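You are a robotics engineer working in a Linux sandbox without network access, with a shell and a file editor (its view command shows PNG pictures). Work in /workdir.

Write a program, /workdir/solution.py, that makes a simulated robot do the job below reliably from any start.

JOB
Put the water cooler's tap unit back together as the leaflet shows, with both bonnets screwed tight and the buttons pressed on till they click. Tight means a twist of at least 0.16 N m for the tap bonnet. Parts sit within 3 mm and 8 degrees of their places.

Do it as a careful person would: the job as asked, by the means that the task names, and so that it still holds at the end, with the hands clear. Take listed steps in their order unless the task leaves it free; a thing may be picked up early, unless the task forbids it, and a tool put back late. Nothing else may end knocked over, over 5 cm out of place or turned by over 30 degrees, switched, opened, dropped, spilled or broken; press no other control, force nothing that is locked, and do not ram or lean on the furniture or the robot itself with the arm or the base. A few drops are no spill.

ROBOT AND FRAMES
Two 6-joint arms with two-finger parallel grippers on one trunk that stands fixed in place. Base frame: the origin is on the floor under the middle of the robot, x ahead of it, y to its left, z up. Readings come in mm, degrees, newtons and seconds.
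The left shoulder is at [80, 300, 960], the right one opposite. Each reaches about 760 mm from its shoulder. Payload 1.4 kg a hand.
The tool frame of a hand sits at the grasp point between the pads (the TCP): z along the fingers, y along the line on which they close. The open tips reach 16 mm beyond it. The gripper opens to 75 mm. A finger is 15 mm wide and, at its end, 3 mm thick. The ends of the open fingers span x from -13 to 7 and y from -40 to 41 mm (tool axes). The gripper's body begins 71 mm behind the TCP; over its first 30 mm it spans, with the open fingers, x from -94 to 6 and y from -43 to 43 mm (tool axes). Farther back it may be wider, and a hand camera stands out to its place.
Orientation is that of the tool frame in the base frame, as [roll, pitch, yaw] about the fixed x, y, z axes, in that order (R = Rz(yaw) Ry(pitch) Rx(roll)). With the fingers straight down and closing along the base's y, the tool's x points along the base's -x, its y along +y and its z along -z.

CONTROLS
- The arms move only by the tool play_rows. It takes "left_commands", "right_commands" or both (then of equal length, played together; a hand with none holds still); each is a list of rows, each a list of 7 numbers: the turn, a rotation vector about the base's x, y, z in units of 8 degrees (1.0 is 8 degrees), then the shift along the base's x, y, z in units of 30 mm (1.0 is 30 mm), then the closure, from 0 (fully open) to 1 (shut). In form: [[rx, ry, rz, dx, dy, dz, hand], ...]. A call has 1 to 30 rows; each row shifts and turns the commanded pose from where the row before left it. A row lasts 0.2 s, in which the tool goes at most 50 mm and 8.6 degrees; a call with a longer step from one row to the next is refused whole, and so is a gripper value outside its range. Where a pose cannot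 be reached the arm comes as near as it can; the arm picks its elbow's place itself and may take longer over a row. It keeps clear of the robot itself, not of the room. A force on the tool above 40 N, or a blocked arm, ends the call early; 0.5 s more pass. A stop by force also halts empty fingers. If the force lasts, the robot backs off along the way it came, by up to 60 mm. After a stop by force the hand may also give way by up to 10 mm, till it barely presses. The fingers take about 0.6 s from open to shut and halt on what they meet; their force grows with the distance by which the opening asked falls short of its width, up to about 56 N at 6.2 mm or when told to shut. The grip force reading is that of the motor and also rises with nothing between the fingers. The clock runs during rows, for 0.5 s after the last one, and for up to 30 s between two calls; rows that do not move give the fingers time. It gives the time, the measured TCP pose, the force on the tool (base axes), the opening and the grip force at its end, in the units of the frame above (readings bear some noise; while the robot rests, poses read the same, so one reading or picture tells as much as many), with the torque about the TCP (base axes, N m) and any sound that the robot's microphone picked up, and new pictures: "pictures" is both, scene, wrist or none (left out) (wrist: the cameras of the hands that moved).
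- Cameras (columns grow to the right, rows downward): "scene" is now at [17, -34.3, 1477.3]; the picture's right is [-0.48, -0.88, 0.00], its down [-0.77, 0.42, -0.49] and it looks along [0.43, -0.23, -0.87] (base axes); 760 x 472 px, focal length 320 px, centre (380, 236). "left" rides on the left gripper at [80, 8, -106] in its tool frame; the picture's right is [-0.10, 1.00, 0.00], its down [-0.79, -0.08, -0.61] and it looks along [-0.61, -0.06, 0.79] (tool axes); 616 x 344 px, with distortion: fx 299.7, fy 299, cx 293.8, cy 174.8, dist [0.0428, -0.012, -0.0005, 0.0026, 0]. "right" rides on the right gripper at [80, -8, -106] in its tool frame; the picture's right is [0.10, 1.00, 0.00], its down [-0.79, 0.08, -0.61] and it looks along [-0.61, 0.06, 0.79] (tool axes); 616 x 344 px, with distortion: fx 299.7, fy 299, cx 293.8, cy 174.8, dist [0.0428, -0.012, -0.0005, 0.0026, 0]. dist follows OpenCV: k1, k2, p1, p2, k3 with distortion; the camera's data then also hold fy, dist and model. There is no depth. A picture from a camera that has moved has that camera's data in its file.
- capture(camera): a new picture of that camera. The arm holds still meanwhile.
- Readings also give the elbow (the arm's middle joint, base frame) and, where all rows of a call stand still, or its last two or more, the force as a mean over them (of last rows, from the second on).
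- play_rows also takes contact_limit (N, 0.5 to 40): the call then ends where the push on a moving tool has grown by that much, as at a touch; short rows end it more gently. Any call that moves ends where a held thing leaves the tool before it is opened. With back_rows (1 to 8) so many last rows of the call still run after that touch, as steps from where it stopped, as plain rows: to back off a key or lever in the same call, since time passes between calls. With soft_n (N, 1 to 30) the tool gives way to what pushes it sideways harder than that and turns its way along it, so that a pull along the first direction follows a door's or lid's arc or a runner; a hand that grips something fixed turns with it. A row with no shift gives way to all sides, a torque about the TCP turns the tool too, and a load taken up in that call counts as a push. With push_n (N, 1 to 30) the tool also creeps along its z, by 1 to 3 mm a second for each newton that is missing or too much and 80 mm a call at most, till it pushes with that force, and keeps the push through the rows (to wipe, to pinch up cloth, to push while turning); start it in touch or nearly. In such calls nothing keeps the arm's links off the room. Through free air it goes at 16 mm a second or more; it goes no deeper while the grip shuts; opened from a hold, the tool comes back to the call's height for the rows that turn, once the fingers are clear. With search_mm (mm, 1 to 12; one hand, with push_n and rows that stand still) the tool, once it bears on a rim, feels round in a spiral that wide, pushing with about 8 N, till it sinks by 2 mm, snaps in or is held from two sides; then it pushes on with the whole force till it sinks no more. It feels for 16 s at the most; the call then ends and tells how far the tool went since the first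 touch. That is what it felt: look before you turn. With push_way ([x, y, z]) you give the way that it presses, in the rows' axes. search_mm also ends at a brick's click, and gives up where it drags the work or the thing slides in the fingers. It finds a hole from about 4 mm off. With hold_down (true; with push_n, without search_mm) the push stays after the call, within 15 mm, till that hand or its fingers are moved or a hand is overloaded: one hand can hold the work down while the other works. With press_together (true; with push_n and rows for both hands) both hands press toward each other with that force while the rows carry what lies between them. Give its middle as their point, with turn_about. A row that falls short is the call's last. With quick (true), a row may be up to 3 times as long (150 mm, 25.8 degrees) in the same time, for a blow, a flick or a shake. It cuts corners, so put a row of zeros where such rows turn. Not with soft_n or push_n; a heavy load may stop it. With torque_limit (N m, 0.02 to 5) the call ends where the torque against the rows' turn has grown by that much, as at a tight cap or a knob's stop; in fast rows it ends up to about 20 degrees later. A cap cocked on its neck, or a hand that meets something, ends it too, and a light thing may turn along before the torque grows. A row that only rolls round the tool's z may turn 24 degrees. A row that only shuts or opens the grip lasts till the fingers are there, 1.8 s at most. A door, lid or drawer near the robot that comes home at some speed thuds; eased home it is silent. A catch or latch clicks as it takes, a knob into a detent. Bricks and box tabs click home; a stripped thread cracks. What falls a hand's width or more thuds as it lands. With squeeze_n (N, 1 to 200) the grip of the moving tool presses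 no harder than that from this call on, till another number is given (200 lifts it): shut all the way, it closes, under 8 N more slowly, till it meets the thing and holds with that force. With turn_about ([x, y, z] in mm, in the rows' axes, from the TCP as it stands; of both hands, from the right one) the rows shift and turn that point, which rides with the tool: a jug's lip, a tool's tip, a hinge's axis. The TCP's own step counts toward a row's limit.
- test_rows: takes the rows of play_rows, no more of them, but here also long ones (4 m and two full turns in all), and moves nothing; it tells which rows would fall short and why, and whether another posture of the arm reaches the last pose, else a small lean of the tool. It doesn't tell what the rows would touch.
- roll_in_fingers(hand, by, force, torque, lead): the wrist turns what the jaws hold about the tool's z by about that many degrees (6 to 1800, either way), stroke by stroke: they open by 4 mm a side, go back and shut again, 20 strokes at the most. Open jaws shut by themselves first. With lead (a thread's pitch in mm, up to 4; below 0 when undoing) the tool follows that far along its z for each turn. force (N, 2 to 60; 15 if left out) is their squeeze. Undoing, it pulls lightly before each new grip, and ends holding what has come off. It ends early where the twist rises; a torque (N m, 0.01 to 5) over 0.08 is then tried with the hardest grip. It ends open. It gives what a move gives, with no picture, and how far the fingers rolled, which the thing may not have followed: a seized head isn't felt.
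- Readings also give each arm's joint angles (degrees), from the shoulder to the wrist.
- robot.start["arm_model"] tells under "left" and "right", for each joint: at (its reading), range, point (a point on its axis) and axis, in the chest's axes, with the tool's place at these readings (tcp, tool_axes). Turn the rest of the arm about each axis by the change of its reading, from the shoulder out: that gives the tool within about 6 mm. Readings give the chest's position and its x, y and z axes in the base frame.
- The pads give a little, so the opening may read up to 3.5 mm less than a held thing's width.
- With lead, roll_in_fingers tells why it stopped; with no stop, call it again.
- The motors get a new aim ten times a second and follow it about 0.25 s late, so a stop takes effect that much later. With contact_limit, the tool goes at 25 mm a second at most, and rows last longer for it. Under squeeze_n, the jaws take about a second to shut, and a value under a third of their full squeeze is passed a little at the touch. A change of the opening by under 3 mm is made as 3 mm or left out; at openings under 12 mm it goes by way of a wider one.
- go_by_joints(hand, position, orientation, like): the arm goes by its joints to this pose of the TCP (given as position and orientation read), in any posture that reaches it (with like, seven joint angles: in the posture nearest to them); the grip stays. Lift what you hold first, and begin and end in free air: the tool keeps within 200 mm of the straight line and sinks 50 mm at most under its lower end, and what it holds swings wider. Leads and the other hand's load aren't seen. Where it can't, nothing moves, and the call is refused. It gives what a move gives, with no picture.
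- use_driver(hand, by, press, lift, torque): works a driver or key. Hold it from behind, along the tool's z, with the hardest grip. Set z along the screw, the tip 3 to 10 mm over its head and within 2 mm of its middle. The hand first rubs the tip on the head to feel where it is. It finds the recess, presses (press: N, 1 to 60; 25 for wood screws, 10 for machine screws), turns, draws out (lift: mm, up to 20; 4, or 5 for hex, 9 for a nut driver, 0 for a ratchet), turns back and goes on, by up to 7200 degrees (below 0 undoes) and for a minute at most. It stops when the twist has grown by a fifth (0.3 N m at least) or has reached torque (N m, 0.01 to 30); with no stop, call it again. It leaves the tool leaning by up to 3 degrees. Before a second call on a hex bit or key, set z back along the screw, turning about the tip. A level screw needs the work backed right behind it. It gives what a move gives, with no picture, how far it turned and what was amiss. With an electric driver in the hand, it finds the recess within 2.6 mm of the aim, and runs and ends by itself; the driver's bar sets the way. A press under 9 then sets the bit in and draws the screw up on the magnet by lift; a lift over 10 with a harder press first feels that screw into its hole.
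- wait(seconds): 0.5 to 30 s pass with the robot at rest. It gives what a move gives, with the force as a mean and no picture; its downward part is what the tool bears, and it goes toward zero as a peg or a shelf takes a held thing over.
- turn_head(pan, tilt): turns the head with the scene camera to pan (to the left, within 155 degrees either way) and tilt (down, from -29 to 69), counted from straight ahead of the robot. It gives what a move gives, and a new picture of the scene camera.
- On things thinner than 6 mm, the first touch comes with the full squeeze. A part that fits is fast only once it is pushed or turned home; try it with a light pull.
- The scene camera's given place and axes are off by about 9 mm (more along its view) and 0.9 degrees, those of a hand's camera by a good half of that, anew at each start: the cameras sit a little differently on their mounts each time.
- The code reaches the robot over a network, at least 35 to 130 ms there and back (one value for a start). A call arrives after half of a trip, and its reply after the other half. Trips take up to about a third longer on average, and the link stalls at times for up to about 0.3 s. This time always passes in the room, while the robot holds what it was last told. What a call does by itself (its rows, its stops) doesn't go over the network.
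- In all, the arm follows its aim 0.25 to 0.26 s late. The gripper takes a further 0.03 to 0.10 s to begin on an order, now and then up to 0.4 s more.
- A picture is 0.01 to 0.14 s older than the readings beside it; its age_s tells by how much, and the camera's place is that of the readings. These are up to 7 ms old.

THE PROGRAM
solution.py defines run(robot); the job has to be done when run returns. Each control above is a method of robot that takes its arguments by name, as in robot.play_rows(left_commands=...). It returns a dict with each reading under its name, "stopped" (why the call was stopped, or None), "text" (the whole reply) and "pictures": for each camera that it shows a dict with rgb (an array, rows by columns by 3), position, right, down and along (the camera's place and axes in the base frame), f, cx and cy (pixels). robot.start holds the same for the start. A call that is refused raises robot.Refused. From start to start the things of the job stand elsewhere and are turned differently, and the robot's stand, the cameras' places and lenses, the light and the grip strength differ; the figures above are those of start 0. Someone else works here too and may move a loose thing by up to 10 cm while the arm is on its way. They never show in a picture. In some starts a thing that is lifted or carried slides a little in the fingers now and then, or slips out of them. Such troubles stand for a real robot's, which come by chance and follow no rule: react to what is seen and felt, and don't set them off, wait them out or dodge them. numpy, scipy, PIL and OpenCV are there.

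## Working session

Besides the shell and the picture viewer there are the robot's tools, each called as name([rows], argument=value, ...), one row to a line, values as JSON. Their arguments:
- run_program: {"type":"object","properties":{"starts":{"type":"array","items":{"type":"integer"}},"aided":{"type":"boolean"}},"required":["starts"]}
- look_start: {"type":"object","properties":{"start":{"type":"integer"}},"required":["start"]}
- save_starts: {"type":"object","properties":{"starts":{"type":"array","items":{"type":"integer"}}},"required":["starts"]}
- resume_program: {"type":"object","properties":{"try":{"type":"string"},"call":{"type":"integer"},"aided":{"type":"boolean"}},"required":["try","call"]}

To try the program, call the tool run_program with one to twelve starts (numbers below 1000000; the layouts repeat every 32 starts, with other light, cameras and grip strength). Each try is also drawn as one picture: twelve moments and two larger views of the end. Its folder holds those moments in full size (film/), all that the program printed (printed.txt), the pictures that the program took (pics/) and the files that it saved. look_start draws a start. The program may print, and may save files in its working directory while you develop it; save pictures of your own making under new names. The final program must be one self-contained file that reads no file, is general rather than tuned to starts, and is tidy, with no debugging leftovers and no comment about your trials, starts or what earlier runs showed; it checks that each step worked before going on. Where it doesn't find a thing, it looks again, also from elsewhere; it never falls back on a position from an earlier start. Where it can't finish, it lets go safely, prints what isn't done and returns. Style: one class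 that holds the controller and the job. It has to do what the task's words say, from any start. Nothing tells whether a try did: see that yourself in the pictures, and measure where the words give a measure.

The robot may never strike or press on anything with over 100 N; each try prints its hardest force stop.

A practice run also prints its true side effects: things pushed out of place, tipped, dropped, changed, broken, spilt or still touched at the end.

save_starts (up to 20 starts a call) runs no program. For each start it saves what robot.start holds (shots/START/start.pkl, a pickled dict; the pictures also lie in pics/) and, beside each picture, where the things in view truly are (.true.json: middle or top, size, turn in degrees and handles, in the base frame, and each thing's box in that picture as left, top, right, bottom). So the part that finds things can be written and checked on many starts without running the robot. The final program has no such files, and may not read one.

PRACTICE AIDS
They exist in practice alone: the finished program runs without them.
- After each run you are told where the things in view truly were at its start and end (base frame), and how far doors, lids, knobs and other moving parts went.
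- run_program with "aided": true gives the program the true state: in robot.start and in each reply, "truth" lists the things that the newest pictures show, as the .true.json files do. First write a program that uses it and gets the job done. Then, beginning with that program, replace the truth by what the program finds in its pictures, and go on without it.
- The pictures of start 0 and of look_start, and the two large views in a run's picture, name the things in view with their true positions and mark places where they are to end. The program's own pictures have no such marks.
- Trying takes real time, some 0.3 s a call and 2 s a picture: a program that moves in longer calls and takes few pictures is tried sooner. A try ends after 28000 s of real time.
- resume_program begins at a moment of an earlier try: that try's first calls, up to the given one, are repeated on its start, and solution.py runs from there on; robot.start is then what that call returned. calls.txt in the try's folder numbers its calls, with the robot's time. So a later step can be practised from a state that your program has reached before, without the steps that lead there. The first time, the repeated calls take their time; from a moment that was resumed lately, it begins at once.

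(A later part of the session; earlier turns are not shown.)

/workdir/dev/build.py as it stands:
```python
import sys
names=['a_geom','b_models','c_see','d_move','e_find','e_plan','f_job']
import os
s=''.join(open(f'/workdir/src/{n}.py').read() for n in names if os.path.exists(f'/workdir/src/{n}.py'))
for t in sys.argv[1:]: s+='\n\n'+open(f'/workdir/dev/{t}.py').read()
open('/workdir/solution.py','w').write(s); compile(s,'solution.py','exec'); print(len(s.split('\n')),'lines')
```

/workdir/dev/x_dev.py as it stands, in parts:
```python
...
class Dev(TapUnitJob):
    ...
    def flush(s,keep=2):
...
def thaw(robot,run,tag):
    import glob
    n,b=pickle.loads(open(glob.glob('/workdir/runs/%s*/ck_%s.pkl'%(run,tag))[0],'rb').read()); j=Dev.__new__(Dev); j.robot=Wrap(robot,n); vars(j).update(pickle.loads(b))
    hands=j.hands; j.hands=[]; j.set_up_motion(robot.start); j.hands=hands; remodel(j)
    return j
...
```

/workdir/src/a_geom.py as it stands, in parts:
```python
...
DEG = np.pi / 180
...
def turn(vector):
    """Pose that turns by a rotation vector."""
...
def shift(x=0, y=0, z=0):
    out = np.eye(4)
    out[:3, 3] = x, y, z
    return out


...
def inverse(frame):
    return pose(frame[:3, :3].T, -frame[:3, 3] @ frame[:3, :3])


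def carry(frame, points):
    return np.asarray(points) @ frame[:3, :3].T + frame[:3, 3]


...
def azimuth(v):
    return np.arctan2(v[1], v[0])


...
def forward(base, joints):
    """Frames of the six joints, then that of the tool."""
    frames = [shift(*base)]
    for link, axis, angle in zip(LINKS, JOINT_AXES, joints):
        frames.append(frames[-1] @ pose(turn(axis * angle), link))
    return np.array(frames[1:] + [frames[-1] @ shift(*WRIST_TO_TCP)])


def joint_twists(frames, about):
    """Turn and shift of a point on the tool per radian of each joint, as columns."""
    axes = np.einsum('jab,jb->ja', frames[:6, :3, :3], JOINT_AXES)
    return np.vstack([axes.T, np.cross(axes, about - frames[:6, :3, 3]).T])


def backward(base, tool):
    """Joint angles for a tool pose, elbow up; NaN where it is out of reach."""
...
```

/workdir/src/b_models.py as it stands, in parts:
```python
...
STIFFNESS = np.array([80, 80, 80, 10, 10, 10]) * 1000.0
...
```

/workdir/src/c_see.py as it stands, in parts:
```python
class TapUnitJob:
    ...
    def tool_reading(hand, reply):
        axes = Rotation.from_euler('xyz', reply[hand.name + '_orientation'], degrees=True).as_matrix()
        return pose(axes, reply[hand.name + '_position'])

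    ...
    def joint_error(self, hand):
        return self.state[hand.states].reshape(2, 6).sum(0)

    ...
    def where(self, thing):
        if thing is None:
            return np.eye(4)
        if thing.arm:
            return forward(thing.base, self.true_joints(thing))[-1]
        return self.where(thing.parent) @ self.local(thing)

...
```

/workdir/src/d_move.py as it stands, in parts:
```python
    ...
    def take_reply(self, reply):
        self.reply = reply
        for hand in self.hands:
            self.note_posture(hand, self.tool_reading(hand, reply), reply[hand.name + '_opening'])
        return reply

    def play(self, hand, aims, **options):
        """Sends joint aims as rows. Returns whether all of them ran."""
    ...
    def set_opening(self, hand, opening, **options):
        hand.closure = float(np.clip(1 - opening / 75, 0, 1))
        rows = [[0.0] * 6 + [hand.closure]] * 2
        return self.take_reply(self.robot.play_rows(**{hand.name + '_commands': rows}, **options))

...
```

View /tmp/a.png

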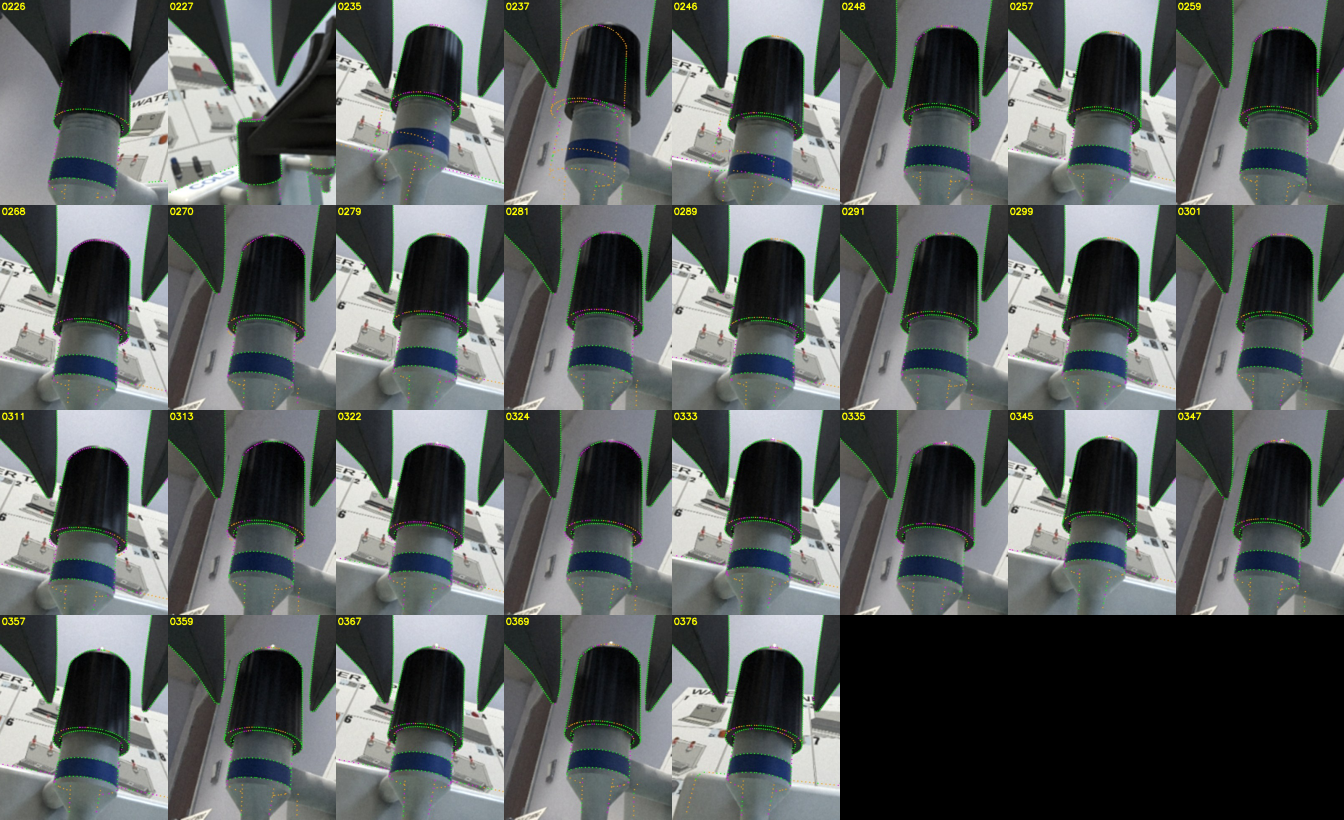

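```bash
cd /workdir
cat > dev/x_e1.py <<'E'
KEEP=True
def run(robot):
    j=thaw(robot,'014','s12'); j.robot.n=376; j.take_reply({**j.robot.wait(seconds=.5)}); m=j.move; h=m.hand; part=m.part
    try:
        h.command=j.tool_reading(h,j.reply); j.set_opening(h,0); a0=None
        for k in range(22):
            j.robot.play_rows(right_commands=[[0,0,-.7/8,0,0,0,1],[0]*6+[1],[0]*6+[1]],turn_about=[float(v) for v in carry(j.where(h),[0,0,7])-j.where(h)[:3,3]]); r=j.take_reply(j.robot.last)
            a=azimuth(j.where(h)[:3,2])/DEG; a0=a0 or a; F=np.array(r['right_mean force']); T=np.array(r['right_torque'])
            print(k,'%.2f'%(a-a0),F,T,'axis %.2f'%(T[2]+np.cross(-7e-3*j.where(h)[:3,2],F)[2]))
        j.robot.capture(camera='scene')
    except Exception: traceback.print_exc(file=sys.stdout)
    j.flush(0)
E
python3 dev/build.py x_dev x_e1
```

```text
1221 lines
```

resume_program(try="014_start8", call=376, aided=true)

```text
start 8: the program ran to its end; ended at 664 s after 25 calls; force stops 0; side effects: ct bonnet1 is still touched; picture: runs/015_start8/film.png
truly, at the start (base frame, mm): tap seal middle [574.0, 257.0, 751.0], turned -32.0 degrees; tap plunger middle [389.0, 208.0, 766.0], turned -66.0 degrees; tap spring middle [399.0, 27.0, 748.0], turned 65.0 degrees; tap seal middle [337.0, -266.0, 751.0], turned -172.0 degrees; tap plunger middle [397.0, -194.0, 766.0], turned -122.0 degrees; tap spring middle [435.0, 110.0, 748.0], turned 180.0 degrees; drip pan middle [301.0, 89.0, 752.0], turned -91.0 degrees; drip float middle [402.0, -333.0, 752.0], turned 91.0 degrees; drip grille middle [335.0, -125.0, 755.0], turned -90.0 degrees; tap bonnet middle [348.0, 306.0, 757.0], turned -101.0 degrees; blue tap button middle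 [501.0, 251.0, 748.0], turned 72.0 degrees; tap bonnet middle [480.0, -240.0, 757.0], turned -137.0 degrees; grey tap button middle [408.0, -121.0, 748.0], turned 159.0 degrees; cooler tap unit middle [510.0, -20.0, 829.0], turned -90.0 degrees; yellow plug middle [339.0, 477.0, 745.0], turned -90.0 degrees; tap unit leaflet middle [690.0, -16.0, 973.0], turned -90.0 degrees
truly, at the end (base frame, mm): tap plunger middle [492.0, 30.0, 944.0], turned -88.0 degrees; drip pan middle [301.0, 89.0, 752.0], turned -91.0 degrees; drip grille middle [335.0, -125.0, 755.0], turned -90.0 degrees; tap bonnet middle [348.0, 306.0, 757.0], turned -101.0 degrees; blue tap button middle [501.0, 251.0, 748.0], turned 72.0 degrees; tap bonnet middle [492.0, 30.0, 932.0], turned -118.0 degrees; cooler tap unit middle [511.0, -21.0, 829.0], turned -87.0 degrees; tap unit leaflet middle [690.0, -16.0, 973.0], turned -90.0 degrees; yellow plug middle [339.0, 477.0, 745.0], turned -90.0 degrees; yellow lead middle [218.0, 525.0, 743.0]; yellow plug middle [339.0, 573.0, 745.0], turned -90.0 degrees; green plug middle [336.0, 637.0, 745.0], turned -90.0 degrees
0 0.00 [1.28 0.08 0.3 ] [-0.13 -0.18 -0.12] axis -0.12
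1 -0.30 [ 0.86 -0.49 -0.17] [-0.07 -0.17  0.02] axis 0.02
2 -1.01 [-0.67 -1.71 -0.06] [ 0.   -0.11  0.19] axis 0.20
3 -1.81 [-0.4  -1.22  0.27] [-0.03 -0.1   0.1 ] axis 0.11
4 -2.61 [-0.83 -1.44  0.24] [ 0.01 -0.14  0.07] axis 0.08
5 -3.22 [-0.3  -1.17  0.38] [0.01 0.18 0.18] axis 0.19
6 -3.72 [-0.18 -1.55  0.26] [ 0.04 -0.11  0.17] axis 0.18
7 -4.32 [-0.06 -1.53  0.26] [0.14 0.14 0.2 ] axis 0.21
8 -5.43 [-0.58 -1.71  0.38] [0.13 0.15 0.18] axis 0.19
9 -6.03 [-0.88 -1.82  0.5 ] [0.16 0.2  0.32] axis 0.33
10 -6.83 [-1.02 -1.86  0.74] [0.16 0.18 0.26] axis 0.27
11 -7.44 [-0.84 -1.59 -0.2 ] [ 0.03 -0.07  0.17] axis 0.18
12 -8.04 [-0.12 -1.52  0.43] [0.24 0.2  0.24] axis 0.25
13 -8.54 [ 0.01 -1.65 -0.06] [ 0.03 -0.15  0.18] axis 0.19
14 -8.94 [-0.97 -1.74  0.  ] [0.2  0.14 0.33] axis 0.34
15 -9.85 [-1.23 -2.68  0.11] [0.26 0.09 0.39] axis 0.41
16 -10.45 [-0.86 -1.87 -0.1 ] [-0.02 -0.04  0.28] axis 0.29
17 -11.25 [-1.1  -2.08  0.08] [0.28 0.1  0.34] axis 0.36
18 -11.85 [-1.58 -1.51 -0.08] [ 0.07 -0.03  0.21] axis 0.22
19 -12.36 [-0.83 -1.33  0.09] [0.09 0.   0.18] axis 0.19
20 -13.16 [-1.8  -2.05  0.12] [0.22 0.   0.35] axis 0.37
21 -13.66 [-1.39 -1.35 -0.01] [0.19 0.03 0.2 ] axis 0.21
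```

```bash
cd /workdir; cat > dev/x_e1.py <<'E'
KEEP=True
def run(robot):
    j=thaw(robot,'014','s12'); j.robot.n=376; j.take_reply({**j.robot.wait(seconds=.5)}); m=j.move; h=m.hand; part=m.part
    try:
        h.command=j.tool_reading(h,j.reply); j.set_opening(h,0); a0=None
        axis=shift(*carry(j.where(h),[0,0,7])); start=j.where(h); err=j.joint_error(h)
        for k in list(range(0,44,2))+list(range(40,20,-2)):
            q=backward(h.base,axis@turn(-Z*k*DEG)@inverse(axis)@start); bend=joint_twists(forward(h.base,q),axis[:3,3])[3:].T@(-Z*9)/STIFFNESS
            j.play(h,[q-err+h.sag+bend]*3); r=j.reply
            a=azimuth(j.where(h)[:3,2])/DEG; a0=a0 or a; F=np.array(r['right_mean force'] if 'right_mean force' in r else r['right_force']); T=np.array(r['right_torque'])
            j.robot.capture(camera='left') if k%8==0 else 0
            print(k,'%.2f'%(a-a0),F,T,'axis %.2f'%(T[2]+np.cross(-7e-3*j.where(h)[:3,2],F)[2]),[t['yaw'] for t in j.robot.truth if 'unit' in t['name'] or 'bonnet' in t['name']] if k%8==0 else '')
            if k%8==0: j.robot.capture(camera='scene'); print([(t['name'],t['yaw']) for t in j.robot.truth if 'tap unit'==t['name'][-8:] or 'bonnet' in t['name'] and t['centre'][2]>800])
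    except Exception: traceback.print_exc(file=sys.stdout)
    j.flush(0)
E
sed -i "/j.robot.capture(camera='left')/d" dev/x_e1.py; python3 dev/build.py x_dev x_e1
```

```text
1223 lines
```

resume_program(try="014_start8", call=376, aided=true)

```text
start 8: the program ran to its end; ended at 676 s after 43 calls; force stops 0; side effects: ct bonnet1 is still touched; picture: runs/016_start8/film.png
truly, at the start (base frame, mm): tap seal middle [574.0, 257.0, 751.0], turned -32.0 degrees; tap plunger middle [389.0, 208.0, 766.0], turned -66.0 degrees; tap spring middle [399.0, 27.0, 748.0], turned 65.0 degrees; tap seal middle [337.0, -266.0, 751.0], turned -172.0 degrees; tap plunger middle [397.0, -194.0, 766.0], turned -122.0 degrees; tap spring middle [435.0, 110.0, 748.0], turned 180.0 degrees; drip pan middle [301.0, 89.0, 752.0], turned -91.0 degrees; drip float middle [402.0, -333.0, 752.0], turned 91.0 degrees; drip grille middle [335.0, -125.0, 755.0], turned -90.0 degrees; tap bonnet middle [348.0, 306.0, 757.0], turned -101.0 degrees; blue tap button middle [501.0, 251.0, 748.0], turned 72.0 degrees; tap bonnet middle [480.0, -240.0, 757.0], turned -137.0 degrees; grey tap button middle [408.0, -121.0, 748.0], turned 159.0 degrees; cooler tap unit middle [510.0, -20.0, 829.0], turned -90.0 degrees; yellow plug middle [339.0, 477.0, 745.0], turned -90.0 degrees; tap unit leaflet middle [690.0, -16.0, 973.0], turned -90.0 degrees
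truly, at the end (base frame, mm): drip pan middle [301.0, 89.0, 752.0], turned -91.0 degrees; drip grille middle [320.0, -122.0, 755.0], turned -96.0 degrees; tap bonnet middle [348.0, 306.0, 757.0], turned -101.0 degrees; blue tap button middle [501.0, 251.0, 748.0], turned 72.0 degrees; tap bonnet middle [488.0, 23.0, 938.0], turned -127.0 degrees; cooler tap unit middle [478.0, -29.0, 834.0], turned -106.0 degrees; tap unit leaflet middle [690.0, -16.0, 973.0], turned -90.0 degrees; yellow plug middle [339.0, 477.0, 745.0], turned -90.0 degrees; yellow lead middle [218.0, 525.0, 743.0]; yellow plug middle [339.0, 573.0, 745.0], turned -90.0 degrees; green plug middle [336.0, 637.0, 745.0], turned -90.0 degrees
1 [ 0.43 -1.63  7.15] [0.42 0.1  0.13] axis 0.14 
4 -3.91 [-0.22 -2.36  6.96] [ 0.18 -0.16  0.17] axis 0.19 
6 -5.92 [ 0.47 -1.56  7.19] [0.45 0.16 0.13] axis 0.14 
8 -7.83 [ 0.84 -2.17  6.43] [ 0.21 -0.08  0.15] axis 0.16 [-101.0, -106.0, -83.0, -90.0]
[('tap bonnet', -113.0), ('cooler tap unit', -83.0)]
10 -9.53 [-0.23 -3.59  7.3 ] [0.42 0.02 0.43] axis 0.46 
12 -11.24 [-0.38 -2.6   6.97] [ 0.23 -0.03  0.27] axis 0.29 
14 -13.24 [-1.11 -3.08  6.87] [ 0.29 -0.09  0.41] axis 0.43 
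16 -14.85 [-1.5  -3.13  7.05] [ 0.23 -0.05  0.32] axis 0.34 [-101.0, -113.0, -83.0, -90.0]
[('tap bonnet', -118.0), ('cooler tap unit', -88.0)]
18 -16.65 [-1.82 -2.95  7.07] [ 0.22 -0.14  0.45] axis 0.47 
20 -18.25 [-2.02 -2.43  6.99] [ 0.22 -0.18  0.44] axis 0.46 
22 -20.06 [-1.87 -2.32  6.8 ] [ 0.31 -0.2   0.5 ] axis 0.52 
24 -21.76 [-1.77 -2.84  7.23] [0.24 0.04 0.45] axis 0.47 [-101.0, -118.0, -88.0, -90.0]
[('tap bonnet', -124.0), ('cooler tap unit', -94.0)]
26 -23.76 [-2.11 -2.42  6.99] [ 0.13 -0.23  0.55] axis 0.57 
28 -24.86 [-2.79 -2.16  6.28] [ 0.31 -0.15  0.46] axis 0.48 
30 -26.47 [-2.47 -1.21  6.07] [0.47 0.29 0.36] axis 0.37 
32 -27.37 [-1.58 -0.82  6.92] [0.35 0.26 0.21] axis 0.22 [-101.0, -124.0, -94.0, -90.0]
[('tap bonnet', -129.0), ('cooler tap unit', -99.0)]
34 -26.77 [1.79 4.   3.85] [ 0.14  0.07 -0.06] axis -0.09 
36 -27.47 [-0.4 -0.4  5.4] [ 0.08 -0.3   0.68] axis 0.68 
38 -25.90 [2.4 2.1 0.9] [ 0.7  -0.2   0.47] axis 0.45 
40 -25.95 [3.4 5.2 0.4] [ 0.82 -0.25  0.2 ] axis 0.16 [-101.0, -129.0, -99.0, -90.0]
[('tap bonnet', -128.0), ('cooler tap unit', -98.0)]
42 -25.99 [ 4.3  6.3 -4.4] [ 0.68 -0.07  0.21] axis 0.16 
40 -26.44 [ 3.   3.4 -8.6] [ 0.63 -0.13  0.41] axis 0.38 [-101.0, -128.0, -98.0, -90.0]
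[('tap bonnet', -128.0), ('cooler tap unit', -98.0)]
38 -27.08 [  3.1   4.1 -10.5] [0.75 0.   0.46] axis 0.42 
36 -33.53 [ 1.   0.4 -7.4] [ 0.79 -0.23  0.16] axis 0.15 
34 -34.56 [-2.8 -3.7  5.5] [ 0.27 -0.21 -0.08] axis -0.05 
32 -30.84 [-5.49 -3.64 14.86] [-0.24  0.07 -0.17] axis -0.13 [-101.0, -128.0, -98.0, -90.0]
[('tap bonnet', -136.0), ('cooler tap unit', -106.0)]
30 -29.21 [-4.29 -4.49 14.96] [-0.44 -0.2  -0.23] axis -0.19 
28 -27.89 [-3.96 -4.07 14.54] [-0.44 -0.27 -0.26] axis -0.22 
26 -26.39 [-3.14 -2.91 13.83] [-0.42 -0.25 -0.22] axis -0.19 
24 -24.69 [-3.5  -2.34 13.69] [-0.46 -0.2  -0.29] axis -0.27 [-101.0, -136.0, -106.0, -90.0]
[('tap bonnet', -129.0), ('cooler tap unit', -106.0)]
22 -22.89 [-3.   -2.82 13.97] [-0.4  -0.21 -0.22] axis -0.19
```

```bash
cd /workdir; wc -l src/*.py dev/*.py
```

```text
  356 src/a_geom.py
  128 src/b_models.py
   74 src/b_models_dev.py
  236 src/c_see.py
  215 src/d_move.py
   72 src/e_plan.py
   78 src/f_job.py
   61 dev/ba.py
   42 dev/ba2.py
   26 dev/base0.py
   58 dev/base1.py
    6 dev/build.py
   52 dev/bundle.py
   43 dev/kin.py
   20 dev/layouts.py
   28 dev/lib.py
   22 dev/mont.py
   16 dev/om.py
   24 dev/sfm.py
  119 dev/x_dev.py
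   14 dev/x_e1.py
   31 dev/x_grip.py
   24 dev/x_settle.py
 1745 total
```

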